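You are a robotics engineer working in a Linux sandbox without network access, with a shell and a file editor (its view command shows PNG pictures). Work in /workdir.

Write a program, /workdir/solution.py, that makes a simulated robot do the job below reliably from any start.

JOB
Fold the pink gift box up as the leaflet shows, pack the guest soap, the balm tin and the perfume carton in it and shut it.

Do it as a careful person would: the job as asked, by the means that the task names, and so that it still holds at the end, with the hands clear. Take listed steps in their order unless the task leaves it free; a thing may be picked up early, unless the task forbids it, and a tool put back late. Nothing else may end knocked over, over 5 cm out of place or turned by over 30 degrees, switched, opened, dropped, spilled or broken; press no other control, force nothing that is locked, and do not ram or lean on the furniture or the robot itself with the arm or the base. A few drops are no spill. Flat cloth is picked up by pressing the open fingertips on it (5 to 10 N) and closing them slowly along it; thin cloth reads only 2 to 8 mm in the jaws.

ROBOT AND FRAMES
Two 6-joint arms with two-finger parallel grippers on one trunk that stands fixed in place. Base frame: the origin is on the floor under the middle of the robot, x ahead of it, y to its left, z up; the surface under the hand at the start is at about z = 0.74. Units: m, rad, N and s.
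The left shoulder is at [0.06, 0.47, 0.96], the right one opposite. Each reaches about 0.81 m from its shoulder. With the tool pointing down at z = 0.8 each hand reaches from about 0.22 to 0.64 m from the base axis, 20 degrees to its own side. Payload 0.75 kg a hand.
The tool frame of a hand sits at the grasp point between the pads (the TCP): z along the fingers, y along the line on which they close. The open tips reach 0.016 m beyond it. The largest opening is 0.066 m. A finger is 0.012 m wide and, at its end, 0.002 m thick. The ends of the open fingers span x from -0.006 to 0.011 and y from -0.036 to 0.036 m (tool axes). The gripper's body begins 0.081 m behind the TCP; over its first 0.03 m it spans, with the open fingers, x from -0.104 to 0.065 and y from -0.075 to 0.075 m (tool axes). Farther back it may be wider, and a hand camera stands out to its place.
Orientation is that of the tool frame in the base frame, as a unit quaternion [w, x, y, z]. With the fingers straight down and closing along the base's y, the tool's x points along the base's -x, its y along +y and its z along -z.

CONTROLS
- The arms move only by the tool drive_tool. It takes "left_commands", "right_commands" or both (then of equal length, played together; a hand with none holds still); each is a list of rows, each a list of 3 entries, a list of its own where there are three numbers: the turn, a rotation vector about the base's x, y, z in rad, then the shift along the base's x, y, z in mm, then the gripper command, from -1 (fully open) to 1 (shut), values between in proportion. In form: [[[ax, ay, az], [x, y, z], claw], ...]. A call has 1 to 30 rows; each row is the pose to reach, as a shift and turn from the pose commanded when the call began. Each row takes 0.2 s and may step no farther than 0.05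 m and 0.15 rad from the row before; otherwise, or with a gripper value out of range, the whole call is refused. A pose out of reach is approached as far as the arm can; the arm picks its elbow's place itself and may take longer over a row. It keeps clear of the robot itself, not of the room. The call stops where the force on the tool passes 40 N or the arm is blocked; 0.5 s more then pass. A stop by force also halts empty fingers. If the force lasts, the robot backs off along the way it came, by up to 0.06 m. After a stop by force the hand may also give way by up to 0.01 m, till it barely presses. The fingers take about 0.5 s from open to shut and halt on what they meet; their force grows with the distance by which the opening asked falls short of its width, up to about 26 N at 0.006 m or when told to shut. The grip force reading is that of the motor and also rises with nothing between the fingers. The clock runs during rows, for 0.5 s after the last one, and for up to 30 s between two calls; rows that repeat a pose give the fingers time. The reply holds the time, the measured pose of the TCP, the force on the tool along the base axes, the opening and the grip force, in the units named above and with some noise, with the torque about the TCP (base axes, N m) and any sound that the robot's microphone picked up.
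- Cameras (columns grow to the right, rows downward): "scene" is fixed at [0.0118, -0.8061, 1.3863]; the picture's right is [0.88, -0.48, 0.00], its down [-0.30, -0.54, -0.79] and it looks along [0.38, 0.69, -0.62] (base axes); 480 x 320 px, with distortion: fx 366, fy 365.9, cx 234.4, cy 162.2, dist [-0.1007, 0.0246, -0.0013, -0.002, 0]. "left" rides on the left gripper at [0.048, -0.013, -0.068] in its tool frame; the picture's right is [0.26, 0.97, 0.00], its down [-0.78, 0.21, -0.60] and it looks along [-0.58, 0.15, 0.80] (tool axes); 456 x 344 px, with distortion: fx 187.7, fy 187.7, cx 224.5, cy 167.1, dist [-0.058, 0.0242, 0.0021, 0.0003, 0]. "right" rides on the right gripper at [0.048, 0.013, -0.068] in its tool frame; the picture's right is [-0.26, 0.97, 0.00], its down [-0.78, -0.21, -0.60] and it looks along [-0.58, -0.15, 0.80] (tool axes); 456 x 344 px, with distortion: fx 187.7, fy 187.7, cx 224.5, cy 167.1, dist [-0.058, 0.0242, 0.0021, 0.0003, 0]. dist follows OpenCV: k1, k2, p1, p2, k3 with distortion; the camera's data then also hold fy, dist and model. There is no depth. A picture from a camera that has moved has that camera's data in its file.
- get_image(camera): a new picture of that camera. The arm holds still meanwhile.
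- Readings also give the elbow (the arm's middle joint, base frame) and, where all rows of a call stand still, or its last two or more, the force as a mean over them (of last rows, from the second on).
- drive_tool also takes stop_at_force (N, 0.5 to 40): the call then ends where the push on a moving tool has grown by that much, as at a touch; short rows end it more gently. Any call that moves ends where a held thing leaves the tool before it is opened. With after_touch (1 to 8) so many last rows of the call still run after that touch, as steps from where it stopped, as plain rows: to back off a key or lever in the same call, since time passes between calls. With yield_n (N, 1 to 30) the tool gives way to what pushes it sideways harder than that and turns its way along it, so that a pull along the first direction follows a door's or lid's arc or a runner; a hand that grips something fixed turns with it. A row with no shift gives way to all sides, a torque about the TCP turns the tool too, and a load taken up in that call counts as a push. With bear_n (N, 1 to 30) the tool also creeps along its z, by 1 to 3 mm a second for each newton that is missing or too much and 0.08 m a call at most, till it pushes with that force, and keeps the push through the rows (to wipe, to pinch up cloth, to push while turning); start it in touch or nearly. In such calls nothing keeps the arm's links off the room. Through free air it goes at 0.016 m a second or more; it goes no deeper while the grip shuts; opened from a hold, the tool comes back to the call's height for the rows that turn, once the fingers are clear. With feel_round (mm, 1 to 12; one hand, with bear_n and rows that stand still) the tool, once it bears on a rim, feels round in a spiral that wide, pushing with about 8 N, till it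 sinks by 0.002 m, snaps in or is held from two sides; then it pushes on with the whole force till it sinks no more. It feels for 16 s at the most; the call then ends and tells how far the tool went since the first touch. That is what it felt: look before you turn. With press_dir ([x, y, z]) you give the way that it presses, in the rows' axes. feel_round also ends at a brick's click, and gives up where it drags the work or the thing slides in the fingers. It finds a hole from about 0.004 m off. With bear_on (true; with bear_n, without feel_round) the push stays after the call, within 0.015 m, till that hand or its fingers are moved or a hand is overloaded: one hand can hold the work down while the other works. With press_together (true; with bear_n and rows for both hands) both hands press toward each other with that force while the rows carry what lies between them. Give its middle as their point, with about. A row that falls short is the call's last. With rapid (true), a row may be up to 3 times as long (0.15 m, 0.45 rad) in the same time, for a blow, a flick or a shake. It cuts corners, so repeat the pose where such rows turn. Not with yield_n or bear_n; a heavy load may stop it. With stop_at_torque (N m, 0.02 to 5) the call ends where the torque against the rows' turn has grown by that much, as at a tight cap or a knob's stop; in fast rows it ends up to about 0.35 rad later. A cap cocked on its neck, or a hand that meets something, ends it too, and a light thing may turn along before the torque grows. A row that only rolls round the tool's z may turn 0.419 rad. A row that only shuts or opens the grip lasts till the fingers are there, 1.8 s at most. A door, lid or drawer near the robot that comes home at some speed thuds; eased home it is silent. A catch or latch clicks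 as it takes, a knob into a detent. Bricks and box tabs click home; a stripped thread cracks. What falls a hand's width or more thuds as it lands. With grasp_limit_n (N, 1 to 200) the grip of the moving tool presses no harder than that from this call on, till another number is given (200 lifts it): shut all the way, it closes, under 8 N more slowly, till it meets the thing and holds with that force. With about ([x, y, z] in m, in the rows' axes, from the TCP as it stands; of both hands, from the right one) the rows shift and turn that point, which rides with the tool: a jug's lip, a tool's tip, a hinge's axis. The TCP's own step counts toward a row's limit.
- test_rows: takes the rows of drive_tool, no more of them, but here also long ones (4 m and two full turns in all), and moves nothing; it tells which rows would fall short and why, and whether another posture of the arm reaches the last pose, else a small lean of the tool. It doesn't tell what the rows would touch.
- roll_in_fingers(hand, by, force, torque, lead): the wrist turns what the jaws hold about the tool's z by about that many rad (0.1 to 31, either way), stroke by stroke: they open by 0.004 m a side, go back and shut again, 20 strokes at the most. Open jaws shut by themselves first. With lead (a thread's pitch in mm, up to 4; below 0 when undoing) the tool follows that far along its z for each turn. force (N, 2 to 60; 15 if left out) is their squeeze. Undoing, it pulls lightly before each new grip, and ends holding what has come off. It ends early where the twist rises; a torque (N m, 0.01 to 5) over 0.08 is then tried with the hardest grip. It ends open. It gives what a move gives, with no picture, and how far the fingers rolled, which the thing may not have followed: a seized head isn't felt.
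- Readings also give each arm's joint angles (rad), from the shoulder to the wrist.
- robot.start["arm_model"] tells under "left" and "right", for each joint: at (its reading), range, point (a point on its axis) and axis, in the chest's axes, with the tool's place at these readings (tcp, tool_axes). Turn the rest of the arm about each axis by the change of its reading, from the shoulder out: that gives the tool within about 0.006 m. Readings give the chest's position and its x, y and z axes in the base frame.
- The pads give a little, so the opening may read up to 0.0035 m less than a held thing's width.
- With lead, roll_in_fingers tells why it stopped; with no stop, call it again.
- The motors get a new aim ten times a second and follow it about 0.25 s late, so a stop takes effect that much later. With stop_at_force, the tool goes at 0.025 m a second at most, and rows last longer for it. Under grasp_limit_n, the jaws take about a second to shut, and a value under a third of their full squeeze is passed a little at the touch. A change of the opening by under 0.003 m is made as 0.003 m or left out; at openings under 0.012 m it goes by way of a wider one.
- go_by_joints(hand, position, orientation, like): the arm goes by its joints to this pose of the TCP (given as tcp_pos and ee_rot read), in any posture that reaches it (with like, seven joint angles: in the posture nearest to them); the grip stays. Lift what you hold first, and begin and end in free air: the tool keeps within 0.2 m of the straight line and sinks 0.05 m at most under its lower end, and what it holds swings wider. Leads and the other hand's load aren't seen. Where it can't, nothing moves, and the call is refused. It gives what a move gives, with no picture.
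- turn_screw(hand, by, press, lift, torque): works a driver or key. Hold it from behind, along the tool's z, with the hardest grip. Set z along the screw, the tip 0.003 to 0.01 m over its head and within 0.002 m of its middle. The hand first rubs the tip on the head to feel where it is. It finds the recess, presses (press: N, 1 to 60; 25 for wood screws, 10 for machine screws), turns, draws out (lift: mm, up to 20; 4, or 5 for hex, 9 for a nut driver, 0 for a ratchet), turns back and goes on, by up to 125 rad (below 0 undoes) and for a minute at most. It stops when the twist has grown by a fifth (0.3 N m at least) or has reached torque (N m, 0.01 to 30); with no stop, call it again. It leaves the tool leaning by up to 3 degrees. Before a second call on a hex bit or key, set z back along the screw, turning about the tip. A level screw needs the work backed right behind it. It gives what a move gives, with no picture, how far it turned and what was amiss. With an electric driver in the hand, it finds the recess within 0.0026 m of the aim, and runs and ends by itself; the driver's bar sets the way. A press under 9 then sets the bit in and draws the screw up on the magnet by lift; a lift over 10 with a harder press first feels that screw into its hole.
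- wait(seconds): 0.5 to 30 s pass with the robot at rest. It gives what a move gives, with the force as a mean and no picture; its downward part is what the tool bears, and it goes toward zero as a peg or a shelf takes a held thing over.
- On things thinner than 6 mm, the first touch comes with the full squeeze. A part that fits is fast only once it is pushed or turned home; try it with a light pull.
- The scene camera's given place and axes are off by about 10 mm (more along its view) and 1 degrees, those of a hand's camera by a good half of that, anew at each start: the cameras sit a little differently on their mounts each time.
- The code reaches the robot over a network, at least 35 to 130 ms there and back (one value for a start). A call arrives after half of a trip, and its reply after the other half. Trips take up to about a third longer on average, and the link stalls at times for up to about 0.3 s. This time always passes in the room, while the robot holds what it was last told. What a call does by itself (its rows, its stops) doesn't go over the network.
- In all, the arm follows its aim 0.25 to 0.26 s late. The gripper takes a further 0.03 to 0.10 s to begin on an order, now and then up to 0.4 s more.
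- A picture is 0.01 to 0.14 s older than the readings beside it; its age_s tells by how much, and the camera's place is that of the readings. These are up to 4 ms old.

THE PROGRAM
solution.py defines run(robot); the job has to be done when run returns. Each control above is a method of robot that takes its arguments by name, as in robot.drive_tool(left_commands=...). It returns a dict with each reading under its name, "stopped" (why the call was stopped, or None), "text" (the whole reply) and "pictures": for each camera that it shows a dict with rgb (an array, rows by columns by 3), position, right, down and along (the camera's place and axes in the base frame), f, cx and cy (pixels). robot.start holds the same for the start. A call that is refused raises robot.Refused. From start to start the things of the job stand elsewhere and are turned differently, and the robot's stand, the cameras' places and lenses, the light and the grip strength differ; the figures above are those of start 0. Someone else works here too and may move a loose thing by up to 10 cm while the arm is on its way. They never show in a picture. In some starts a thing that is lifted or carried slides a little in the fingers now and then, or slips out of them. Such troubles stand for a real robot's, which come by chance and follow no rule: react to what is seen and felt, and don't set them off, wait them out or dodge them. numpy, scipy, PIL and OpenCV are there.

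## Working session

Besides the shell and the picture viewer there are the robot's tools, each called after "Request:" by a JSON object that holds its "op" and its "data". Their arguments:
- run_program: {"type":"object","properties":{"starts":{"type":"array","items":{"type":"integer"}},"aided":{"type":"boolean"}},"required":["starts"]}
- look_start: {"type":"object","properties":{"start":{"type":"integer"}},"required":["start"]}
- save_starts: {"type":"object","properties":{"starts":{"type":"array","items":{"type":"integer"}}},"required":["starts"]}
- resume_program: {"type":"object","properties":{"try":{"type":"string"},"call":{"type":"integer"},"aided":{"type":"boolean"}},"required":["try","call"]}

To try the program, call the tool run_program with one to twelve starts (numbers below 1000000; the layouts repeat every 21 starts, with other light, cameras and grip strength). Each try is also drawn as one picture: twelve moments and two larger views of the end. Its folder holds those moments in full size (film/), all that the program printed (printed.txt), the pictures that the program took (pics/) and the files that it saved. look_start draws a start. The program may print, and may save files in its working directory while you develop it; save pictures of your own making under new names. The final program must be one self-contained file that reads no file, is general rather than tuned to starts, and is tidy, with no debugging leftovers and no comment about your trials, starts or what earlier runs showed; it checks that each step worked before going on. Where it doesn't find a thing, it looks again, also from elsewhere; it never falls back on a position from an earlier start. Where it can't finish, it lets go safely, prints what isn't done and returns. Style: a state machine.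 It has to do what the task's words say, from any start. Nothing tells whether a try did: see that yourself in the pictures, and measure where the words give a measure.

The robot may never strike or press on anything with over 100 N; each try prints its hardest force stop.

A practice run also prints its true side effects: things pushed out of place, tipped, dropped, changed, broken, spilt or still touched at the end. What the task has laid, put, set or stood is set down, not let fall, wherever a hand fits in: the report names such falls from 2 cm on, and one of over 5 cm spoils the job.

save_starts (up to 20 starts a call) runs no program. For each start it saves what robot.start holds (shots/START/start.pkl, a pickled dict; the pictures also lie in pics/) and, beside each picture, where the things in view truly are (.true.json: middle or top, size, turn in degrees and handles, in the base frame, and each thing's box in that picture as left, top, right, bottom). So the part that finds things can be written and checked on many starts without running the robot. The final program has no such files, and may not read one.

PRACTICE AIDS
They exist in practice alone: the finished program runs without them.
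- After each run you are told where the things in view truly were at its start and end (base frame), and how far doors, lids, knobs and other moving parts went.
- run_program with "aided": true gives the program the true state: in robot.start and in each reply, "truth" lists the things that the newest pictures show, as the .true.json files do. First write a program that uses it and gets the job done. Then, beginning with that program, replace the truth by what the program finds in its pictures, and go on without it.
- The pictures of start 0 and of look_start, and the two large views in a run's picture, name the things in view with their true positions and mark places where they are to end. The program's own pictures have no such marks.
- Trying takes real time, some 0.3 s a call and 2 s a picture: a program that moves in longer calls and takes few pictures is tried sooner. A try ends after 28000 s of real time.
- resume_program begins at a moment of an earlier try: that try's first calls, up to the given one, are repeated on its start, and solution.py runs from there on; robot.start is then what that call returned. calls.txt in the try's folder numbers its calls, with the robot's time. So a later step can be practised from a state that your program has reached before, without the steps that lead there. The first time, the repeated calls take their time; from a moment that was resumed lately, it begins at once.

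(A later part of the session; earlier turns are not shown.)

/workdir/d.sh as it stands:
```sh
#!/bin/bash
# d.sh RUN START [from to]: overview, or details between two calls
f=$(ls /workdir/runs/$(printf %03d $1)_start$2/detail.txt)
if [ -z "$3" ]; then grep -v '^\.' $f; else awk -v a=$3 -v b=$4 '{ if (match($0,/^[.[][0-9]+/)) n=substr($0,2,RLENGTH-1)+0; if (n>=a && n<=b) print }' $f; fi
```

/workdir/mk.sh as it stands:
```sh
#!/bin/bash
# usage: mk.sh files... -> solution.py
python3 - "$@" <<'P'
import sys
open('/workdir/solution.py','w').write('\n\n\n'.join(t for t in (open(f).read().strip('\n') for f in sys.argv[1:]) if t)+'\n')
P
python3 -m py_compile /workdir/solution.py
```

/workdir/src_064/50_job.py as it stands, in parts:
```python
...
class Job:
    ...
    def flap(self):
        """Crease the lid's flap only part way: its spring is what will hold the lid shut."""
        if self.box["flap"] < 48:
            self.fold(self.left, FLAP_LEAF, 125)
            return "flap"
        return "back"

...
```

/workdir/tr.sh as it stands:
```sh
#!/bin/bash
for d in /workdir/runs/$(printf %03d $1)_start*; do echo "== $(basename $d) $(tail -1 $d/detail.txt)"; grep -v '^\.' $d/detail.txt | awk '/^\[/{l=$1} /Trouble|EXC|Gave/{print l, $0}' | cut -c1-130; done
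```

View /tmp/a.png

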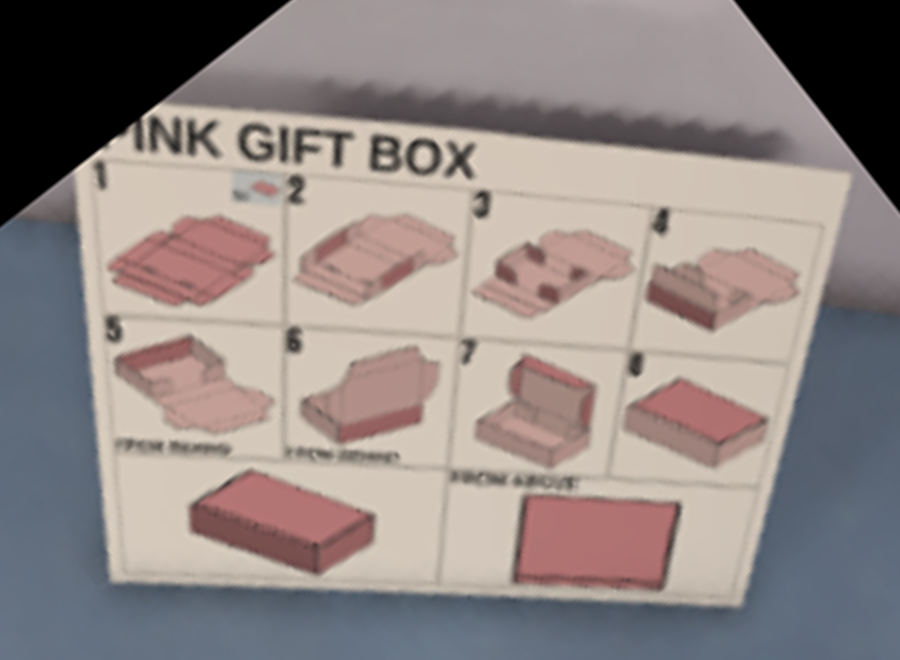

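```bash
cd /workdir && cat src/47_stages.py
```

```text
# ---------------------------------------------------------------- where the work is done

# The hands work on what faces them, so the box is turned between the stages of the job.
Stage = namedtuple("Stage", "box poses lean")


def facing(arm, yaw):
    """Which end of the box (the sign of its x) points toward an arm."""
    return arm.side if wrap(yaw) < 0 else -arm.side


def leaf_poses(arm, other, leaf):
    """The poses that tell whether the hands have room to fold a flat panel."""
    return [(arm, leaf.lever(arm, 14, -23, 56)), (arm, leaf.lever(arm, 6, 3, 56).raised(60)),
            (arm, leaf.wedge(arm, leaf.depth + 10, 0)), (other, leaf.pin(other)),
            (arm, leaf.wedge(arm, -0.6 * leaf.depth, 15, tilt=25))]


def end_poses(arms, yaw, lean):
    """The telling poses for the sides and ears or, given a lean of the hands, for the wings."""
    poses = []
    for arm, other in (arms, arms[::-1]):
        end = facing(arm, yaw)
        poses += leaf_poses(arm, other, side_leaf(end) if lean is None else wing_leaf(end, lean))
        if lean is None:
            poses += [(arm, ear_grip(arm, end, way, a)) for way in (1, -1) for a in (0, 160)]
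        else:
            poses += [(arm, ear_squeeze(arm, end, angle)) for angle in (76, 172)]
            poses.append((other, floor_pin(other, end)))
        if end < 0:
            poses.append((arm, side_grip(arm, end, 70 if lean is None else 88)))
    return poses


def front_poses(right, left):
    """The telling poses for the front wall."""
    return leaf_poses(right, left, TOP_LEAF) + [
        (right, nip(right, 38)), (right, before_front(right, -135, 10)),
        (right, front_roll(right, -22, 30, 10, 20)), (left, side_grip(left, -1, 70)),
        (left, brace(1, 60, 75)), (left, brace(-1, 60))]


def lid_poses(right, left):
    """The telling poses for the flap, the back wall, packing and shutting."""
    return leaf_poses(left, right, FLAP_LEAF) + [
        (right, front_grip(right).raised(50)), (right, rim_hold(right, -80, 53)),
        (right, before_flap(right, -95, 80)), (left, behind_lid(left, 235, 12)),
        (left, straddle(left, 90)), (left, side_grip(left, -1, 88))] + [
        (arm, gift_grip(arm).at(BERTH[gift]).raised(55))
        for arm, gift in ((left, SOAP), (left, TIN), (right, CARTON))]


def plan_stage(room, box, choices):
    """The best place for the box among the choices (yaw, poses, lean, handicap)."""
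    corners = np.vstack(box.moved(ZERO).polygons())
    best = -np.inf, None
    for yaw, poses, lean, handicap in choices:
        yaws = range(yaw - 28, yaw + 29, 7)
        places = V(*product(range(260, 500, 10), range(-120, 121, 15), yaws))
        feet = np.vstack([corners[:4]] + [pose.p for _, pose in poses if pose.p[2] < 45])
        margins = [room.margin(arm, pose.at(places)) for arm, pose in poses]
        margins += [room.off_leaflet(placed(corners, places)).min(1),
                    room.on_table(placed(feet, places)).min(1) + 10,
                    off_platform(placed(corners, places)).min(1) + 35]
        score = (np.minimum(np.min(margins, 0), 30) - 0.15 * np.abs(places[:, 2] - yaw) - handicap
                 - 0.01 * norm(places[:, :2] - box.place[:2], axis=1))
        if score.max() > best[0]:
            best = score.max(), Stage(box.moved(places[score.argmax()]), poses, lean)
    if best[0] < -15:
        raise GiveUp("there is no room to work on the box")
    return best[1]


def plan_stages(room, arms, blank):
    """Where the box is to lie for its sides, its front, its wings and its lid."""
    sides = plan_stage(room, blank, [
        (yaw, end_poses(arms, yaw, None), 0, 0.2 * abs(wrap(yaw - blank.place[2])) - 15)
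        for yaw in (-90, 90)])
    box = Box(sides.box.values)
    for name in product(("side", "front ear", "back ear"), (1, -1)):
        box[name] = 70
    front = plan_stage(room, box, [(0, front_poses(*arms), 0, 0)])
    box = Box(front.box.values)
    for name in ("front", "top", "inner"):
        box[name] = 90
    wings = plan_stage(room, box, [
        (yaw, end_poses(arms, yaw, lean), lean, handicap)
        for yaw, lean, handicap in ((-90, -12, 0), (-90, -25, 3), (90, 0, 6))])
    return [sides, front, wings, plan_stage(room, box, [(0, lid_poses(*arms), 0, 0)])]


def route(room, box, goal):
    """Places that lead the box to a goal and keep it off the leaflet and on the table."""
    change = np.r_[goal[:2] - box.place[:2], wrap(goal[2] - box.place[2])]
    count = 2 + int(max(norm(change[:2]) / 20, abs(change[2]) / 8))
    points, floor = box.moved(ZERO).edges()[0][::5], PANELS[0].corners
    detours = V(*product(range(-60, 61, 10), range(-60, 61, 10), [0]))
    places = []
    for t in np.arange(1, count) / count:
        tries = box.place + change * t + detours
        gap = np.minimum(room.off_leaflet(placed(points, tries)).min(1),
                         room.on_table(placed(floor, tries)).min(1) + 25)
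        merit = 2 * np.minimum(gap, min(25, 100 * t)) - norm(detours, axis=1)
        places.append(tries[merit.argmax()])
    return places + [box.place + change]


def drag_poses(room, arms, places):
    """For each hand, the poses that keep its fingertips on one spot of the sliding blank."""
    def poses(arm, y, tilt):
        spot = V(0, y, 4) + Rz(-(places[0, 2] + places[-1, 2]) / 2) @ V(0, -78 * arm.side, 0)
        return [touch(arm, tip, 75 * arm.side, tilt) for tip in placed(V(spot), places)[:, 0]]

    def margin(ways):
        return min(20, *[room.margin(arm, pose) for arm in arms for pose in ways[arm]])

    return max(({arm: poses(arm, y, tilt) for arm in arms}
                for tilt, y in product((28, 38, 15), (40, 0, 80, -40, 120))), key=margin)


def swept(room, box, stage):
    """Points that the box and the low parts of the hands cover on the way to a stage and in it."""
    places = [box.place] + route(room, box, stage.box.place)
    points = placed(box.moved(ZERO).edges()[0][::3], places)
    balls = np.array([hand_balls(pose.at(stage.box.place)) for _, pose in stage.poses])
    rims = balls[:, :, None] + HAND_BALLS[:, 3, None, None] * Rz(np.arange(0, 360, 45))[..., 0]
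    low = rims[balls[..., 2] - HAND_BALLS[:, 3] < 28]
    return np.vstack([points.reshape(-1, 3), low.reshape(-1, 3)])[:, :2]


def turned_alike(gift, place):
    """The places that look the same as this one."""
    return place + np.outer(np.arange(0, 360, 15 if gift is TIN else 180), UP)


def gift_room(keep_out, gift, places):
    """How far a gift at each of the places is from the points in the tree keep_out."""
    spine = V(*[(0, y * (gift.length - gift.width) / 2, 0) for y in (-1, 0, 1)])
    return keep_out.query(placed(spine, places)[..., :2])[0].min(-1) - 0.65 * gift.width


def carry_room(room, arm, grip, places):
    """The room that a hand has for bringing a gift to each of the places."""
    pose = grip.at(places)
    return np.minimum(room.margin(arm, pose), room.margin(arm, pose.raised(130)))


def choose_grip(room, arm, gift, place, goal=None):
    """The least slanted grip that has room, if possible at the goal too, and its frame."""
    places, choices = turned_alike(gift, place), []
    for lean, cant in product((15, 0, -15, 30, -30), (0, 8, -8, 16, -16)):
        grip = gift_grip(arm, lean, cant)
        pose = grip.at(places)
        margin = np.minimum(room.margin(arm, pose), room.margin(arm, pose.raised(70)))
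        merit = (np.minimum(margin, 22) - 0.5 * abs(cant) - 0.1 * abs(lean - 15)
                 - np.abs(arm.solve(pose.p, pose.R)[0][:, 5]))
        if goal is not None:
            merit += 12 * (carry_room(room, arm, grip, goal) > 10)
        choices.append((merit.max(), grip, places[merit.argmax()]))
    return max(choices, key=lambda choice: choice[0])[1:]


def choose_spot(room, keep_out, arm, grip, gift, place, others):
    """A place nearby where the gift is out of the way and easy to pick up again."""
    spots = V(*product(range(240, 680, 20), range(-560, 561, 20), range(0, 360, 45)))
    gaps = [gift_room(keep_out, gift, spots), room.free(placed(gift_corners(gift), spots)).min(1)]
    gaps += [carry_room(room, arm, pose, spots) for pose in (grip, gift_grip(arm))]
    gaps += [norm(spots[:, :2] - other[:2], axis=1) - 60 for other in others]
    pose = grip.at(spots)
    merit = (np.minimum(np.min(gaps, 0), 45) - 0.03 * norm(spots[:, :2] - place[:2], axis=1)
             - 2 * np.abs(arm.solve(pose.p, pose.R)[0][:, 5]))
    return spots[merit.argmax()]
```

```bash
cd /workdir
cp -r src src_065 && ./mk.sh src/*.py dev/wrap.py dev/x1.py && cat src/20_model.py | sed -n 1,125p; grep -n "HAND_BALLS" -A4 src/40_plan.py | head -30; sed -n '/^def aim/,/^$/p' src/00_head.py src/10_arm.py
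```

```text
# ---------------------------------------------------------------- the things

CARD = 3.0              # the card's thickness
DOUBLE_WALL = 11.5      # the locked front wall is no thicker than this
# Where the creases lie in the flat blank, and how deep the panels beyond them are.
SIDE_X, WALL_Y, WALL, EAR_Y = 86.5, 56.5, 41.3, 53.3
TOP_Y, INNER_Y = -97.8, -104.5
LID_Y, FLAP_Y, FLAP = 97.5, 200.7, 32.3
WING_X, WING = 82.3, 32.7

# A panel's corners in the flat blank run anticlockwise; its crease joins the last to the first.
Panel = namedtuple("Panel", "name parent corners")


def cut_panels():
    """The panels of the blank; "top" and "inner" are those that roll over the front wall."""
    def whole(half):
        return half + [(-x, y) for x, y in half[::-1]]

    panels = [
        ("floor", None, whole([(SIDE_X, -WALL_Y), (SIDE_X, WALL_Y)])),
        ("front", "floor", whole([(-86.7, -WALL_Y), (-86.7, TOP_Y)])),
        ("top", "front", whole([(-82.5, TOP_Y), (-82.5, INNER_Y)])),
        ("inner", "top", whole([(-82.3, INNER_Y), (-82, -142.5), (-65, -142.5), (-63, -145.5),
                                (-32, -145.5), (-30, -142.5)])),
        ("back", "floor", whole([(86.6, WALL_Y), (86.6, LID_Y)])),
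        ("lid", "back", whole([(WING_X, LID_Y), (WING_X, FLAP_Y)])),
        ("flap", "lid", whole([(77.2, FLAP_Y), (65.5, 233)]))]
    paired = [
        ("side", "floor", [(SIDE_X, -EAR_Y), (127.8, -EAR_Y), (127.8, EAR_Y), (SIDE_X, EAR_Y)]),
        ("front ear", "side", [(90, -EAR_Y), (90, -105.4), (115.8, -105.4), (125.8, -84.7),
                               (125.8, -EAR_Y)]),
        ("back ear", "side", [(125.8, EAR_Y), (125.8, 82.5), (115.6, 102.4), (90, 102.4),
                              (90, EAR_Y)]),
        ("wing", "lid", [(WING_X, 103.3), (95.4, 109.7), (106.4, 123.6), (115, 140.4),
                         (115, 181.4), (WING_X, 193.9)])]
    for (name, parent, corners), end in product(paired, (1, -1)):
        panels.append(((name, end), (parent, end) if parent == "side" else parent,
                       [(end * x, y) for x, y in corners[::end]]))
    return [Panel(name, parent, V(*[(x, y, CARD / 2) for x, y in corners]))
            for name, parent, corners in panels]


def edge_samples(spacing=4.0):
    """Points along the panels' edges: their panel, flat position and edge direction."""
    samples = []
    for index, panel in enumerate(PANELS):
        for a, b in zip(panel.corners, np.roll(panel.corners, -1, 0)):
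            count = int((norm(b - a) - 2) / spacing)
            samples += [(index, a + (b - a) * (k + 0.75) / (count + 0.5), unit(b - a))
                        for k in range(count)]
    return [np.array(column) for column in zip(*samples)]


PANELS = cut_panels()
PANEL_INDEX = {panel.name: index for index, panel in enumerate(PANELS)}
EDGE_PANEL, EDGE_POINT, EDGE_ALONG = edge_samples()


def spoken(name):
    return name if isinstance(name, str) else ("right " if name[1] > 0 else "left ") + name[0]


def sprung_back(angle):
    """The angle at which a crease comes to rest after it was folded this far."""
    return 0.575 * min(angle, 172) - 9


class Box:
    """The box's place (x, y, yaw) and the angle of each crease, by its panel's name."""

    def __init__(self, values):
        self.values = np.zeros(len(PANELS) + 2)
        self.values[:len(values)] = values

    def __getitem__(self, name):
        return self.values[PANEL_INDEX[name] + 2]

    def __setitem__(self, name, angle):
        self.values[PANEL_INDEX[name] + 2] = angle

    def update(self, angles):
        for name, angle in angles.items():
            self[name] = angle

    @property
    def place(self):
        return self.values[:3]

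    def moved(self, place):
        return Box(np.r_[place, self.values[3:]])

    def frames(self):
        """For each panel the turn and shift that take it from the flat blank into the world."""
        turns, shifts = [Rz(self.values[2])], [V(*self.values[:2], 0)]
        for panel, angle in zip(PANELS[1:], np.radians(self.values[3:])):
            parent, pivot = PANEL_INDEX[panel.parent], panel.corners[0]
            turns.append(turns[parent] @ rot(np.sign(pivot - panel.corners[-1]) * angle))
            shifts.append(shifts[parent] + (turns[parent] - turns[-1]) @ pivot)
        return np.array(turns), np.array(shifts)

    def polygons(self):
        return [panel.corners @ R.T + t for panel, R, t in zip(PANELS, *self.frames())]

    def edges(self):
        """The edge samples in the world, and their panels' axes."""
        turns, shifts = self.frames()
        turns = turns[EDGE_PANEL]
        return np.einsum("nij,nj->ni", turns, EDGE_POINT) + shifts[EDGE_PANEL], turns


Gift = namedtuple("Gift", "name width length height")
SOAP = Gift("guest soap", 42, 66, 19)
CARTON = Gift("perfume carton", 34, 78, 20)
TIN = Gift("balm tin", 44, 44, 19)
GIFTS = SOAP, CARTON, TIN


def gift_corners(gift):
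    """The rim of a gift's underside and top in its own frame."""
    if gift is TIN:
        rim = np.transpose(cs(np.arange(0, 360, 20)))
    else:
        rim = V((-1, -1), (1, -1), (1, 1), (-1, 1))
    return V(*[(x * gift.width / 2, y * gift.length / 2, z)
4:HAND_BALLS = V(*[(0, y, -80, 28) for y in (-48, -24, 0, 24, 48)],
5-               (-5, 0, -115, 38), (0, 0, -160, 35), (0, 0, -200, 42),
6-               (-88, 0, -110, 32), (-50, 0, -118, 15), (50, 13, -72, 15), (50, -13, -72, 15),
7-               (7, 30, -42, 19), (7, -30, -42, 19), (3, 0, 0, 15))
8-
--
11:    return HAND_BALLS[:, :3] @ np.swapaxes(pose.R, -1, -2) + pose.p[..., None, :]
12-
13-
14-def beyond(*gaps):
15-    """The distance from a solid, given the distances beyond its faces; below 0 inside."""
--
56:        gaps = np.minimum(off_platform(balls), self.off_leaflet(balls)) - HAND_BALLS[:, 3]
57-        return np.minimum(gaps.min(-1), np.minimum(200 * room + 8, 130 * (joints[..., 4] - 0.15)))
58-
59-
def aim(azimuth, tilt, roll=0):
    """Tool axes with the fingers tilted from straight down toward an azimuth."""
    return Rz(azimuth) @ Ry(180 - tilt) @ Rz(roll)
```

Request:
{"op": "run_program", "data": {"starts": [114,1059,1048,1089,1012,1015,1074,1121], "aided": true}}

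```text
start 114: the program ran to its end; ended at 1133 s after 574 calls; force stops 0; side effects: none; picture: runs/072_start114/film.png
truly, at the start (base frame, m): pink gift box middle [0.409, -0.014, 0.741], turned -93.0 degrees; guest soap middle [0.355, 0.165, 0.749], turned -107.0 degrees; pink gift box inside top [0.41, -0.014, 0.743], turned -93.0 degrees; balm tin middle [0.298, 0.244, 0.749], turned 177.0 degrees; perfume carton middle [0.488, -0.275, 0.75], turned 97.0 degrees; pink gift box right front ear middle [0.324, -0.117, 0.741], turned to -0.0 degrees (shut 90.0, open 0.0); pink gift box right side middle [0.403, -0.121, 0.741], turned to 0.0 degrees (shut 90.0, open 0.0); pink gift box front wall middle [0.332, -0.01, 0.741], turned to -0.0 degrees (shut 90.0, open 0.0); pink gift box wall top middle [0.308, -0.009, 0.741], turned to -0.0 degrees (shut 90.0, open 0.0); pink gift box inner wall middle [0.284, -0.008, 0.741], turned to 0.0 degrees (shut 90.0, open 0.0); pink gift box right back ear middle [0.48, -0.125, 0.741], turned to 0.0 degrees (shut 90.0, open 0.0); pink gift box left front ear middle [0.336, 0.097, 0.741], turned to -0.0 degrees (shut 90.0, open 0.0); pink gift box left side middle [0.414, 0.093, 0.741], turned to 0.0 degrees (shut 90.0, open 0.0); pink gift box back wall middle [0.486, -0.018, 0.741], turned to -0.0 degrees (shut 90.0, open 0.0); pink gift box left back ear middle [0.491, 0.089, 0.741], turned to 0.0 degrees (shut 90.0, open 0.0); pink gift box right lid wing middle [0.555, -0.119, 0.741], turned to 0.0 degrees (shut 90.0, open 0.0)
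truly, at the end (base frame, m): pink gift box inside top [0.397, -0.011, 0.743], turned -2.0 degrees; pink gift box wall top middle [0.395, -0.066, 0.782], turned to 94.8 degrees (shut 90.0, open 0.0); pink gift box front wall middle [0.395, -0.07, 0.762], turned to 89.3 degrees (shut 90.0, open 0.0); pink gift box inner wall middle [0.395, -0.062, 0.762], turned to 84.2 degrees (shut 90.0, open 0.0); pink gift box back wall middle [0.399, 0.045, 0.762], turned to 87.2 degrees (shut 90.0, open 0.0); pink gift box left side middle [0.311, -0.01, 0.762], turned to 90.6 degrees (shut 90.0, open 0.0); pink gift box left lid wing middle [0.315, -0.004, 0.764], turned to 90.7 degrees (shut 90.0, open 0.0)
truly, parts that move: pink gift box right front ear turns from 90 (shut) to 0 (open) degrees: -0 at the start, -6.4 to 146.1 on the way, 89.5 at the end; pink gift box right side turns from 90 (shut) to 0 (open) degrees: 0 at the start, 0 to 138.6 on the way, 89.8 at the end; pink gift box front wall turns from 90 (shut) to 0 (open) degrees: -0 at the start, -0.1 to 90.6 on the way, 89.3 at the end; pink gift box wall top turns from 90 (shut) to 0 (open) degrees: -0 at the start, -0 to 134.7 on the way, 94.8 at the end; pink gift box inner wall turns from 90 (shut) to 0 (open) degrees: 0 at the start, 0 to 107.4 on the way, 84.2 at the end; pink gift box right back ear turns from 90 (shut) to 0 (open) degrees: 0 at the start, -6.4 to 172 on the way, 89.4 at the end; pink gift box left front ear turns from 90 (shut) to 0 (open) degrees: -0 at the start, -8.4 to 140.9 on the way, 89.5 at the end; pink gift box left side turns from 90 (shut) to 0 (open) degrees: 0 at the start, 0 to 139.8 on the way, 90.6 at the end
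The box is folded, packed and shut.
calls 575 pics 176 cpu 17 clock 1133.2

start 1059: the program ran to its end; ended at 1014 s after 496 calls; force stops 0; side effects: none; picture: runs/072_start1059/film.png
truly, at the start (base frame, m): pink gift box middle [0.409, -0.014, 0.741], turned -93.0 degrees; guest soap middle [0.355, 0.165, 0.749], turned -107.0 degrees; pink gift box inside top [0.41, -0.014, 0.743], turned -93.0 degrees; balm tin middle [0.297, 0.244, 0.749], turned 177.0 degrees; perfume carton middle [0.488, -0.274, 0.75], turned 97.0 degrees; pink gift box right front ear middle [0.324, -0.117, 0.741], turned to -0.0 degrees (shut 90.0, open 0.0); pink gift box right side middle [0.403, -0.121, 0.741], turned to 0.0 degrees (shut 90.0, open 0.0); pink gift box front wall middle [0.332, -0.01, 0.741], turned to -0.0 degrees (shut 90.0, open 0.0); pink gift box wall top middle [0.308, -0.009, 0.741], turned to -0.0 degrees (shut 90.0, open 0.0); pink gift box inner wall middle [0.284, -0.007, 0.741], turned to 0.0 degrees (shut 90.0, open 0.0); pink gift box right back ear middle [0.48, -0.125, 0.741], turned to 0.0 degrees (shut 90.0, open 0.0); pink gift box back wall middle [0.486, -0.018, 0.741], turned to -0.0 degrees (shut 90.0, open 0.0); pink gift box left front ear middle [0.336, 0.097, 0.741], turned to -0.0 degrees (shut 90.0, open 0.0); pink gift box right lid wing middle [0.555, -0.118, 0.741], turned to 0.0 degrees (shut 90.0, open 0.0); pink gift box left side middle [0.414, 0.093, 0.741], turned to 0.0 degrees (shut 90.0, open 0.0); pink gift box lid middle [0.558, -0.022, 0.741], turned to -0.0 degrees (shut 90.0, open 0.0)
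truly, at the end (base frame, m): pink gift box inside top [0.394, -0.021, 0.743], turned 0.0 degrees; pink gift box wall top middle [0.394, -0.076, 0.782], turned to 95.0 degrees (shut 90.0, open 0.0); pink gift box front wall middle [0.394, -0.079, 0.762], turned to 89.3 degrees (shut 90.0, open 0.0); pink gift box inner wall middle [0.394, -0.072, 0.762], turned to 84.0 degrees (shut 90.0, open 0.0); pink gift box lid flap middle [0.394, -0.068, 0.76], turned to 82.9 degrees (shut 90.0, open 0.0); pink gift box left side middle [0.308, -0.023, 0.762], turned to 89.8 degrees (shut 90.0, open 0.0); pink gift box left lid wing middle [0.313, -0.017, 0.764], turned to 90.8 degrees (shut 90.0, open 0.0); pink gift box lid middle [0.394, -0.016, 0.779], turned to 96.4 degrees (shut 90.0, open 0.0); pink gift box back wall middle [0.394, 0.035, 0.762], turned to 87.2 degrees (shut 90.0, open 0.0)
truly, parts that move: pink gift box right front ear turns from 90 (shut) to 0 (open) degrees: -0 at the start, -6.6 to 145.9 on the way, 89.5 at the end; pink gift box right side turns from 90 (shut) to 0 (open) degrees: 0 at the start, 0 to 138.7 on the way, 90 at the end; pink gift box front wall turns from 90 (shut) to 0 (open) degrees: -0 at the start, -0.1 to 90.5 on the way, 89.3 at the end; pink gift box wall top turns from 90 (shut) to 0 (open) degrees: -0 at the start, -0 to 134.6 on the way, 95 at the end; pink gift box inner wall turns from 90 (shut) to 0 (open) degrees: 0 at the start, 0 to 108 on the way, 84 at the end; pink gift box right back ear turns from 90 (shut) to 0 (open) degrees: 0 at the start, -6.6 to 172 on the way, 89.3 at the end; pink gift box back wall turns from 90 (shut) to 0 (open) degrees: -0 at the start, -0.8 to 90.8 on the way, 87.2 at the end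; pink gift box left front ear turns from 90 (shut) to 0 (open) degrees: -0 at the start, -6.2 to 143.3 on the way, 89.5 at the end
The box is folded, packed and shut.
calls 497 pics 149 cpu 15 clock 1013.9

start 1048: the program ran to its end; ended at 973 s after 482 calls; force stops 0; side effects: none; picture: runs/072_start1048/film.png
truly, at the start (base frame, m): pink gift box middle [0.416, -0.07, 0.741], turned -120.0 degrees; guest soap middle [0.542, 0.266, 0.749], turned 101.0 degrees; pink gift box inside top [0.417, -0.071, 0.743], turned -120.0 degrees; balm tin middle [0.303, 0.151, 0.749], turned -5.0 degrees; perfume carton middle [0.598, -0.268, 0.75], turned 135.0 degrees; pink gift box right side middle [0.363, -0.163, 0.741], turned to 0.0 degrees (shut 90.0, open 0.0); pink gift box right back ear middle [0.429, -0.201, 0.741], turned to 0.0 degrees (shut 90.0, open 0.0); pink gift box right front ear middle [0.294, -0.124, 0.741], turned to -0.0 degrees (shut 90.0, open 0.0); pink gift box back wall middle [0.483, -0.108, 0.741], turned to -0.0 degrees (shut 90.0, open 0.0); pink gift box right lid wing middle [0.5, -0.229, 0.741], turned to 0.0 degrees (shut 90.0, open 0.0); pink gift box front wall middle [0.348, -0.032, 0.741], turned to -0.0 degrees (shut 90.0, open 0.0); pink gift box wall top middle [0.328, -0.02, 0.741], turned to -0.0 degrees (shut 90.0, open 0.0); pink gift box lid middle [0.545, -0.144, 0.741], turned to -0.0 degrees (shut 90.0, open 0.0); pink gift box inner wall middle [0.307, -0.009, 0.741], turned to 0.0 degrees (shut 90.0, open 0.0); pink gift box left side middle [0.469, 0.023, 0.741], turned to 0.0 degrees (shut 90.0, open 0.0); pink gift box left back ear middle [0.535, -0.015, 0.741], turned to 0.0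 degrees (shut 90.0, open 0.0)
truly, at the end (base frame, m): pink gift box inside top [0.387, -0.011, 0.743], turned -1.0 degrees; pink gift box wall top middle [0.387, -0.066, 0.782], turned to 95.0 degrees (shut 90.0, open 0.0); pink gift box front wall middle [0.387, -0.069, 0.762], turned to 89.3 degrees (shut 90.0, open 0.0); pink gift box inner wall middle [0.387, -0.062, 0.762], turned to 84.0 degrees (shut 90.0, open 0.0); pink gift box lid flap middle [0.387, -0.058, 0.761], turned to 83.4 degrees (shut 90.0, open 0.0); pink gift box back wall middle [0.388, 0.045, 0.762], turned to 87.1 degrees (shut 90.0, open 0.0); pink gift box left side middle [0.301, -0.011, 0.762], turned to 89.8 degrees (shut 90.0, open 0.0); pink gift box left lid wing middle [0.306, -0.006, 0.765], turned to 89.9 degrees (shut 90.0, open 0.0)
truly, parts that move: pink gift box right side turns from 90 (shut) to 0 (open) degrees: 0 at the start, 0 to 139.7 on the way, 89.8 at the end; pink gift box right back ear turns from 90 (shut) to 0 (open) degrees: 0 at the start, -8.7 to 172 on the way, 89.3 at the end; pink gift box right front ear turns from 90 (shut) to 0 (open) degrees: -0 at the start, -8.7 to 146.4 on the way, 89.5 at the end; pink gift box back wall turns from 90 (shut) to 0 (open) degrees: -0 at the start, -0.8 to 91.1 on the way, 87.1 at the end; pink gift box right lid wing turns from 90 (shut) to 0 (open) degrees: 0 at the start, 0 to 172 on the way, 90.1 at the end; pink gift box front wall turns from 90 (shut) to 0 (open) degrees: -0 at the start, -0.2 to 90.5 on the way, 89.3 at the end; pink gift box wall top turns from 90 (shut) to 0 (open) degrees: -0 at the start, -0 to 133.7 on the way, 95 at the end; pink gift box lid turns from 90 (shut) to 0 (open) degrees: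 -0 at the start, -0.5 to 96.1 on the way, 95.9 at the end
The box is folded, packed and shut.
calls 483 pics 145 cpu 14 clock 972.9

start 1089: the program ran to its end; ended at 1048 s after 499 calls; force stops 0; side effects: none; picture: runs/072_start1089/film.png
truly, at the start (base frame, m): pink gift box middle [0.41, -0.023, 0.741], turned -156.0 degrees; guest soap middle [0.56, 0.323, 0.749], turned -13.0 degrees; pink gift box inside top [0.411, -0.025, 0.743], turned -156.0 degrees; balm tin middle [0.47, 0.217, 0.749], turned -72.0 degrees; perfume carton middle [0.404, -0.303, 0.75], turned -45.0 degrees; pink gift box inner wall middle [0.359, 0.091, 0.741], turned to 0.0 degrees (shut 90.0, open 0.0); pink gift box right side middle [0.312, -0.067, 0.741], turned to 0.0 degrees (shut 90.0, open 0.0); pink gift box right back ear middle [0.344, -0.136, 0.741], turned to 0.0 degrees (shut 90.0, open 0.0); pink gift box wall top middle [0.369, 0.069, 0.741], turned to -0.0 degrees (shut 90.0, open 0.0); pink gift box back wall middle [0.442, -0.094, 0.741], turned to -0.0 degrees (shut 90.0, open 0.0); pink gift box left front ear middle [0.476, 0.093, 0.741], turned to -0.0 degrees (shut 90.0, open 0.0); pink gift box front wall middle [0.379, 0.048, 0.741], turned to -0.0 degrees (shut 90.0, open 0.0); pink gift box right front ear middle [0.281, 0.005, 0.741], turned to -0.0 degrees (shut 90.0, open 0.0); pink gift box right lid wing middle [0.384, -0.201, 0.741], turned to 0.0 degrees (shut 90.0, open 0.0); pink gift box lid middle [0.471, -0.159, 0.741], turned to -0.0 degrees (shut 90.0, open 0.0); pink gift box left side middle [0.508, 0.021, 0.741], turned to 0.0 degrees (shut 90.0, open 0.0)
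truly, at the end (base frame, m): pink gift box inside top [0.4, -0.023, 0.743], turned -2.0 degrees; pink gift box wall top middle [0.399, -0.078, 0.782], turned to 95.0 degrees (shut 90.0, open 0.0); pink gift box front wall middle [0.399, -0.082, 0.762], turned to 89.3 degrees (shut 90.0, open 0.0); pink gift box inner wall middle [0.399, -0.075, 0.762], turned to 83.9 degrees (shut 90.0, open 0.0); pink gift box left side middle [0.314, -0.022, 0.762], turned to 89.9 degrees (shut 90.0, open 0.0); pink gift box left lid wing middle [0.319, -0.017, 0.765], turned to 91.7 degrees (shut 90.0, open 0.0); pink gift box lid middle [0.401, -0.018, 0.779], turned to 96.1 degrees (shut 90.0, open 0.0); pink gift box back wall middle [0.402, 0.033, 0.762], turned to 87.2 degrees (shut 90.0, open 0.0)
truly, parts that move: pink gift box inner wall turns from 90 (shut) to 0 (open) degrees: 0 at the start, 0 to 105.7 on the way, 83.9 at the end; pink gift box right side turns from 90 (shut) to 0 (open) degrees: 0 at the start, 0 to 138.1 on the way, 89.8 at the end; pink gift box right back ear turns from 90 (shut) to 0 (open) degrees: 0 at the start, -5.2 to 172 on the way, 90.1 at the end; pink gift box wall top turns from 90 (shut) to 0 (open) degrees: -0 at the start, -0 to 131.2 on the way, 95 at the end; pink gift box back wall turns from 90 (shut) to 0 (open) degrees: -0 at the start, -0.8 to 91.1 on the way, 87.2 at the end; pink gift box left front ear turns from 90 (shut) to 0 (open) degrees: -0 at the start, -4.7 to 145.4 on the way, 89.5 at the end; pink gift box front wall turns from 90 (shut) to 0 (open) degrees: -0 at the start, -0.1 to 90.6 on the way, 89.3 at the end; pink gift box right front ear turns from 90 (shut) to 0 (open) degrees: -0 at the start, -5.2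 to 145.4 on the way, 89.5 at the end
The box is folded, packed and shut.
calls 500 pics 150 cpu 15 clock 1048.0

start 1012: the program ran to its end; ended at 1115 s after 544 calls; force stops 0; side effects: none; picture: runs/072_start1012/film.png
truly, at the start (base frame, m): pink gift box middle [0.335, -0.02, 0.741], turned -82.0 degrees; guest soap middle [0.371, 0.145, 0.749], turned 83.0 degrees; pink gift box inside top [0.337, -0.02, 0.743], turned -82.0 degrees; balm tin middle [0.466, 0.21, 0.749], turned -129.0 degrees; perfume carton middle [0.295, -0.228, 0.75], turned -50.0 degrees; pink gift box left back ear middle [0.395, 0.097, 0.741], turned to 0.0 degrees (shut 90.0, open 0.0); pink gift box left side middle [0.32, 0.086, 0.741], turned to 0.0 degrees (shut 90.0, open 0.0); pink gift box left lid wing middle [0.471, 0.098, 0.741], turned to 0.0 degrees (shut 90.0, open 0.0); pink gift box back wall middle [0.412, -0.009, 0.741], turned to -0.0 degrees (shut 90.0, open 0.0); pink gift box left front ear middle [0.242, 0.074, 0.741], turned to -0.0 degrees (shut 90.0, open 0.0); pink gift box lid middle [0.483, 0.002, 0.741], turned to -0.0 degrees (shut 90.0, open 0.0); pink gift box right side middle [0.351, -0.126, 0.741], turned to 0.0 degrees (shut 90.0, open 0.0); pink gift box right front ear middle [0.273, -0.137, 0.741], turned to -0.0 degrees (shut 90.0, open 0.0); pink gift box lid flap middle [0.55, 0.012, 0.741], turned to 0.0 degrees (shut 90.0, open 0.0); pink gift box right back ear middle [0.427, -0.114, 0.741], turned to 0.0 degrees (shut 90.0, open 0.0); pink gift box front wall middle [0.259, -0.031, 0.741], turned to -0.0 degrees (shut 90.0, open 0.0)
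truly, at the end (base frame, m): pink gift box inside top [0.379, -0.033, 0.743], turned 0.0 degrees; pink gift box wall top middle [0.379, -0.088, 0.782], turned to 93.9 degrees (shut 90.0, open 0.0); pink gift box front wall middle [0.379, -0.092, 0.762], turned to 89.3 degrees (shut 90.0, open 0.0); pink gift box inner wall middle [0.379, -0.085, 0.762], turned to 85.1 degrees (shut 90.0, open 0.0); pink gift box left side middle [0.293, -0.035, 0.762], turned to 89.8 degrees (shut 90.0, open 0.0); pink gift box left lid wing middle [0.298, -0.029, 0.765], turned to 90.8 degrees (shut 90.0, open 0.0); pink gift box lid middle [0.379, -0.028, 0.78], turned to 96.1 degrees (shut 90.0, open 0.0)
truly, parts that move: pink gift box left back ear turns from 90 (shut) to 0 (open) degrees: 0 at the start, -5.8 to 172 on the way, 89.3 at the end; pink gift box left side turns from 90 (shut) to 0 (open) degrees: 0 at the start, 0 to 138.3 on the way, 89.8 at the end; pink gift box left lid wing turns from 90 (shut) to 0 (open) degrees: 0 at the start, 0 to 172 on the way, 90.8 at the end; pink gift box back wall turns from 90 (shut) to 0 (open) degrees: -0 at the start, -0.6 to 90.7 on the way, 87.2 at the end; pink gift box left front ear turns from 90 (shut) to 0 (open) degrees: -0 at the start, -5.8 to 143.3 on the way, 89.5 at the end; pink gift box lid turns from 90 (shut) to 0 (open) degrees: -0 at the start, -0.1 to 96.2 on the way, 96.1 at the end; pink gift box right side turns from 90 (shut) to 0 (open) degrees: 0 at the start, 0 to 136.2 on the way, 89.8 at the end; pink gift box right front ear turns from 90 (shut) to 0 (open) degrees: -0 at the start, -2.7 to 145.3 on the way, 89.5 at the end
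The box is folded, packed and shut.
calls 545 pics 159 cpu 16 clock 1115.2

start 1015: the program ran to its end; ended at 1012 s after 495 calls; force stops 0; side effects: none; picture: runs/072_start1015/film.png
truly, at the start (base frame, m): pink gift box middle [0.358, -0.003, 0.741], turned -103.0 degrees; guest soap middle [0.497, 0.285, 0.749], turned 79.0 degrees; pink gift box inside top [0.36, -0.003, 0.743], turned -103.0 degrees; balm tin middle [0.397, 0.256, 0.749], turned 164.0 degrees; perfume carton middle [0.477, -0.241, 0.75], turned -8.0 degrees; pink gift box right side middle [0.335, -0.108, 0.741], turned to 0.0 degrees (shut 90.0, open 0.0); pink gift box right back ear middle [0.41, -0.124, 0.741], turned to 0.0 degrees (shut 90.0, open 0.0); pink gift box right front ear middle [0.258, -0.09, 0.741], turned to -0.0 degrees (shut 90.0, open 0.0); pink gift box left side middle [0.382, 0.102, 0.741], turned to 0.0 degrees (shut 90.0, open 0.0); pink gift box left front ear middle [0.305, 0.119, 0.741], turned to -0.0 degrees (shut 90.0, open 0.0); pink gift box front wall middle [0.283, 0.014, 0.741], turned to -0.0 degrees (shut 90.0, open 0.0); pink gift box back wall middle [0.434, -0.02, 0.741], turned to -0.0 degrees (shut 90.0, open 0.0); pink gift box right lid wing middle [0.485, -0.13, 0.741], turned to 0.0 degrees (shut 90.0, open 0.0); pink gift box wall top middle [0.26, 0.019, 0.741], turned to -0.0 degrees (shut 90.0, open 0.0); pink gift box left back ear middle [0.456, 0.085, 0.741], turned to 0.0 degrees (shut 90.0, open 0.0); pink gift box inner wall middle [0.237, 0.024, 0.741], turned to 0.0 degrees (shut 90.0, open 0.0)
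truly, at the end (base frame, m): pink gift box middle [0.366, -0.035, 0.741], turned -6.0 degrees; pink gift box inside top [0.367, -0.033, 0.743], turned -6.0 degrees; pink gift box wall top middle [0.361, -0.088, 0.782], turned to 93.8 degrees (shut 90.0, open 0.0); pink gift box front wall middle [0.361, -0.092, 0.762], turned to 89.3 degrees (shut 90.0, open 0.0); pink gift box inner wall middle [0.362, -0.085, 0.762], turned to 85.2 degrees (shut 90.0, open 0.0); pink gift box lid flap middle [0.362, -0.08, 0.76], turned to 82.9 degrees (shut 90.0, open 0.0); pink gift box lid middle [0.367, -0.028, 0.779], turned to 96.4 degrees (shut 90.0, open 0.0); pink gift box left side middle [0.28, -0.027, 0.762], turned to 89.8 degrees (shut 90.0, open 0.0); pink gift box left lid wing middle [0.286, -0.022, 0.764], turned to 91.2 degrees (shut 90.0, open 0.0); pink gift box left back ear middle [0.309, 0.024, 0.762], turned to 89.4 degrees (shut 90.0, open 0.0); pink gift box back wall middle [0.372, 0.022, 0.762], turned to 87.2 degrees (shut 90.0, open 0.0)
truly, parts that move: pink gift box right side turns from 90 (shut) to 0 (open) degrees: 0 at the start, 0 to 139.5 on the way, 89.8 at the end; pink gift box right back ear turns from 90 (shut) to 0 (open) degrees: 0 at the start, -7.6 to 172 on the way, 89.4 at the end; pink gift box right front ear turns from 90 (shut) to 0 (open) degrees: -0 at the start, -7.6 to 144.8 on the way, 89.5 at the end; pink gift box left side turns from 90 (shut) to 0 (open) degrees: 0 at the start, 0 to 138.7 on the way, 89.8 at the end; pink gift box left front ear turns from 90 (shut) to 0 (open) degrees: -0 at the start, -7 to 144.6 on the way, 89.5 at the end; pink gift box front wall turns from 90 (shut) to 0 (open) degrees: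 -0 at the start, -0.1 to 90.6 on the way, 89.3 at the end; pink gift box back wall turns from 90 (shut) to 0 (open) degrees: -0 at the start, -0.6 to 90.7 on the way, 87.2 at the end; pink gift box right lid wing turns from 90 (shut) to 0 (open) degrees: 0 at the start, 0 to 172 on the way, 89.9 at the end
The box is folded, packed and shut.
calls 496 pics 147 cpu 15 clock 1012.3

start 1074: the program ran to its end; ended at 973 s after 479 calls; force stops 0; side effects: none; picture: runs/072_start1074/film.png
truly, at the start (base frame, m): pink gift box middle [0.411, -0.049, 0.741], turned 107.0 degrees; guest soap middle [0.396, 0.135, 0.749], turned -68.0 degrees; pink gift box inside top [0.41, -0.05, 0.743], turned 107.0 degrees; balm tin middle [0.52, 0.209, 0.749], turned 92.0 degrees; perfume carton middle [0.378, -0.267, 0.75], turned -158.0 degrees; pink gift box left back ear middle [0.371, -0.174, 0.741], turned to 0.0 degrees (shut 90.0, open 0.0); pink gift box right side middle [0.379, 0.053, 0.741], turned to 0.0 degrees (shut 90.0, open 0.0); pink gift box right back ear middle [0.306, 0.03, 0.741], turned to 0.0 degrees (shut 90.0, open 0.0); pink gift box left lid wing middle [0.296, -0.187, 0.741], turned to 0.0 degrees (shut 90.0, open 0.0); pink gift box left side middle [0.444, -0.152, 0.741], turned to 0.0 degrees (shut 90.0, open 0.0); pink gift box right front ear middle [0.455, 0.076, 0.741], turned to -0.0 degrees (shut 90.0, open 0.0); pink gift box back wall middle [0.338, -0.073, 0.741], turned to -0.0 degrees (shut 90.0, open 0.0); pink gift box right lid wing middle [0.238, -0.003, 0.741], turned to 0.0 degrees (shut 90.0, open 0.0); pink gift box lid middle [0.269, -0.094, 0.741], turned to -0.0 degrees (shut 90.0, open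 0.0); pink gift box left front ear middle [0.519, -0.128, 0.741], turned to -0.0 degrees (shut 90.0, open 0.0); pink gift box lid flap middle [0.205, -0.114, 0.741], turned to 0.0 degrees (shut 90.0, open 0.0)
truly, at the end (base frame, m): pink gift box inside top [0.39, -0.019, 0.743], turned -2.0 degrees; pink gift box wall top middle [0.389, -0.074, 0.782], turned to 95.1 degrees (shut 90.0, open 0.0); pink gift box front wall middle [0.389, -0.077, 0.762], turned to 89.3 degrees (shut 90.0, open 0.0); pink gift box inner wall middle [0.389, -0.07, 0.762], turned to 83.9 degrees (shut 90.0, open 0.0); pink gift box back wall middle [0.392, 0.037, 0.762], turned to 87.2 degrees (shut 90.0, open 0.0); pink gift box left side middle [0.304, -0.018, 0.762], turned to 89.8 degrees (shut 90.0, open 0.0); pink gift box left lid wing middle [0.308, -0.012, 0.764], turned to 90.7 degrees (shut 90.0, open 0.0); pink gift box lid middle [0.39, -0.013, 0.779], turned to 96.3 degrees (shut 90.0, open 0.0)
truly, parts that move: pink gift box left back ear turns from 90 (shut) to 0 (open) degrees: 0 at the start, -5.9 to 172 on the way, 89.4 at the end; pink gift box right side turns from 90 (shut) to 0 (open) degrees: 0 at the start, 0 to 137.3 on the way, 89.8 at the end; pink gift box right back ear turns from 90 (shut) to 0 (open) degrees: 0 at the start, -4.3 to 172 on the way, 89.3 at the end; pink gift box left lid wing turns from 90 (shut) to 0 (open) degrees: 0 at the start, 0 to 172 on the way, 90.7 at the end; pink gift box left side turns from 90 (shut) to 0 (open) degrees: 0 at the start, 0 to 138.6 on the way, 89.8 at the end; pink gift box right front ear turns from 90 (shut) to 0 (open) degrees: -0 at the start, -4.3 to 141.9 on the way, 89.5 at the end; pink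 gift box back wall turns from 90 (shut) to 0 (open) degrees: -0 at the start, -0.9 to 91 on the way, 87.2 at the end; pink gift box right lid wing turns from 90 (shut) to 0 (open) degrees: 0 at the start, 0 to 172 on the way, 90.6 at the end
The box is folded, packed and shut.
calls 480 pics 143 cpu 15 clock 973.0

start 1121: the program ran to its end; ended at 1019 s after 514 calls; force stops 0; side effects: none; picture: runs/072_start1121/film.png
truly, at the start (base frame, m): pink gift box middle [0.401, -0.006, 0.741], turned -50.0 degrees; guest soap middle [0.307, 0.18, 0.749], turned -173.0 degrees; pink gift box inside top [0.402, -0.004, 0.743], turned -50.0 degrees; balm tin middle [0.448, 0.268, 0.749], turned 65.0 degrees; perfume carton middle [0.517, -0.375, 0.75], turned -164.0 degrees; pink gift box inner wall middle [0.305, -0.086, 0.741], turned to 0.0 degrees (shut 90.0, open 0.0); pink gift box wall top middle [0.323, -0.07, 0.741], turned to -0.0 degrees (shut 90.0, open 0.0); pink gift box front wall middle [0.341, -0.055, 0.741], turned to -0.0 degrees (shut 90.0, open 0.0); pink gift box right front ear middle [0.409, -0.138, 0.741], turned to -0.0 degrees (shut 90.0, open 0.0); pink gift box left back ear middle [0.391, 0.126, 0.741], turned to 0.0 degrees (shut 90.0, open 0.0); pink gift box left lid wing middle [0.455, 0.166, 0.741], turned to 0.0 degrees (shut 90.0, open 0.0); pink gift box right side middle [0.469, -0.088, 0.741], turned to 0.0 degrees (shut 90.0, open 0.0); pink gift box left front ear middle [0.271, 0.026, 0.741], turned to -0.0 degrees (shut 90.0, open 0.0); pink gift box left side middle [0.332, 0.077, 0.741], turned to 0.0 degrees (shut 90.0, open 0.0); pink gift box back wall middle [0.46, 0.044, 0.741],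 turned to -0.0 degrees (shut 90.0, open 0.0); pink gift box lid middle [0.515, 0.09, 0.741], turned to -0.0 degrees (shut 90.0, open 0.0)
truly, at the end (base frame, m): pink gift box inside top [0.396, -0.029, 0.743], turned -3.0 degrees; pink gift box wall top middle [0.394, -0.084, 0.782], turned to 94.8 degrees (shut 90.0, open 0.0); pink gift box front wall middle [0.393, -0.087, 0.762], turned to 89.3 degrees (shut 90.0, open 0.0); pink gift box inner wall middle [0.394, -0.08, 0.762], turned to 84.2 degrees (shut 90.0, open 0.0); pink gift box lid flap middle [0.394, -0.076, 0.76], turned to 83.0 degrees (shut 90.0, open 0.0); pink gift box left side middle [0.309, -0.027, 0.762], turned to 89.8 degrees (shut 90.0, open 0.0); pink gift box left lid wing middle [0.314, -0.021, 0.764], turned to 89.4 degrees (shut 90.0, open 0.0); pink gift box lid middle [0.396, -0.024, 0.779], turned to 96.3 degrees (shut 90.0, open 0.0)
truly, parts that move: pink gift box inner wall turns from 90 (shut) to 0 (open) degrees: 0 at the start, 0 to 107.8 on the way, 84.2 at the end; pink gift box wall top turns from 90 (shut) to 0 (open) degrees: -0 at the start, -0 to 119 on the way, 94.8 at the end; pink gift box front wall turns from 90 (shut) to 0 (open) degrees: -0 at the start, -0.2 to 90.6 on the way, 89.3 at the end; pink gift box right front ear turns from 90 (shut) to 0 (open) degrees: -0 at the start, -3.1 to 145.5 on the way, 89.5 at the end; pink gift box left back ear turns from 90 (shut) to 0 (open) degrees: 0 at the start, -6.7 to 172 on the way, 89.4 at the end; pink gift box left lid wing turns from 90 (shut) to 0 (open) degrees: 0 at the start, 0 to 172 on the way, 89.4 at the end; pink gift box right side turns from 90 (shut) to 0 (open) degrees: 0 at the start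, 0 to 136.6 on the way, 89.8 at the end; pink gift box left front ear turns from 90 (shut) to 0 (open) degrees: -0 at the start, -6.7 to 147 on the way, 89.5 at the end
The box is folded, packed and shut.
calls 515 pics 154 cpu 16 clock 1019.2
```

```bash
cd /workdir && ./mk.sh src_065/*.py && cp solution.py sol_065.py; ./tr.sh 72; ./d.sh 72 114 | grep -v GIFT | sed -n '/wings/,$p' | cut -c1-150 | head -60
```

```text
== 072_start1012 calls 545 pics 159 cpu 16 clock 1115.2
[42] Trouble at 'clear': the guest soap isn't in the fingers
[246] Trouble at 'hook': the edge of the top slipped off the finger
[260] Trouble at 'hook': the edge of the top slipped off the finger
== 072_start1015 calls 496 pics 147 cpu 15 clock 1012.3
[389] Trouble at 'pack': the guest soap isn't in the fingers
[402] Trouble at 'pack': the box isn't where it was
== 072_start1048 calls 483 pics 145 cpu 14 clock 972.9
== 072_start1059 calls 497 pics 149 cpu 15 clock 1013.9
== 072_start1074 calls 480 pics 143 cpu 15 clock 973.0
== 072_start1089 calls 500 pics 150 cpu 15 clock 1048.0
== 072_start1121 calls 515 pics 154 cpu 16 clock 1019.2
[32] Trouble at 'clear': stopped in row 7 (left hand): the held thing left the tool; the commanded pose is now the measured one
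== 072_start114 calls 575 pics 176 cpu 17 clock 1133.2
[32] Trouble at 'clear': stopped in row 11 (left hand): the held thing left the tool; the commanded pose is now the measured one
[47] Trouble at 'clear': the guest soap isn't where it was seen
[486] Trouble at 'pack': stopped in row 6 (right hand): the held thing left the tool; the commanded pose is now the measured one
[517] Trouble at 'pack': stopped in row 6 (left hand): the held thing left the tool; the commanded pose is now the measured one
[375] 736.3 wings
  LOOK err[-1.7 -4.8 -1. ] mis 0.000 be- 90/101 w+ 17/16 |
  LOOK err[-1.4 -4.5 -0.5] mis 0.000 be- 90/101 w+ 94/92 |
[399] 790.9 wings
  LOOK err[-1.9 -5.1 -1. ] mis 0.000 be- 90/101 w- 17/18 |
  LOOK err[-2.8 -5.6 -0.1] mis 0.000 be- 90/101 w- 95/91 |
[423] 844.0 wings
[423] 844.0 advance
[426] 847.8 clear
[426] 847.8 turn
  LOOK err[-2.9 -5.1 -1. ] mis 0.000 be- 90/101 |
[435] 868.6 turn
[435] 868.6 flap
  LOOK err[-1.7 -5.6 -0.3] mis 0.001 flap 18/20 be- 90/101 |
  LOOK err[-2.3 -5.8 -0.3] mis 0.000 flap 64/64 be- 90/101 |
[459] 918.8 flap
[459] 918.8 back
  LOOK err[-2.6 -6.2 -0.4] mis 0.000 back 30/31 lid -1/0 be- 90/101 |
[471] 942.7 back
[471] 942.7 pack
  LOOK err[-2.8 -5.8 -0.8] mis 0.000 be- 90/101 w- 95/91 |
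[486] 972.2 pack
   STOP stopped in row 6 (right hand): the held thing left the tool; the commanded pose is now the measured one ['pack:2054', 'put:1607', 'go:1428', '
Trouble at 'pack': stopped in row 6 (right hand): the held thing left the tool; the commanded pose is now the measured one
[494] 987.9 recover
  LOOK err[-2.8 -5.4 -0.6] mis 0.000 be- 90/101 w- 95/91 |
[502] 999.8 pack
  LOOK err[-2.8 -6.6 -0.6] mis 0.000 be- 90/101 w- 95/91 |
[517] 1027.3 pack
   STOP stopped in row 6 (left hand): the held thing left the tool; the commanded pose is now the measured one ['pack:2054', 'put:1607', 'go:1428', 'm
Trouble at 'pack': stopped in row 6 (left hand): the held thing left the tool; the commanded pose is now the measured one
[525] 1044.2 recover
  LOOK err[-2.3 -6.2 -0.6] mis 0.000 be- 90/101 w- 95/91 |
[532] 1054.7 pack
  LOOK err[-2.5 -6.7 -0.6] mis 0.000 be- 90/101 w- 95/91 |
[547] 1083.2 pack
[547] 1083.2 shut
  LOOK err[-0.8 -4.3 -1. ] mis 0.000 top 84/95 inner 95/84 back 92/91 lid 46/47 be+ 90/96 be- 90/101 w- 95/91 |
  LOOK err[-1.7 -4.2 -1.3] mis 0.000 top 84/95 inner 95/84 back 91/91 lid 60/60 be+ 90/96 be- 90/101 w- 95/91 |
  LOOK err[-2.7 -5.1 -0.5] mis 0.001 top 84/95 inner 95/84 back 87/87 lid 89/96 flap 88/83 w- 95/91 |
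[571] 1124.8 shut
The box is folded, packed and shut.
calls 575 pics 176 cpu 17 clock 1133.2
```

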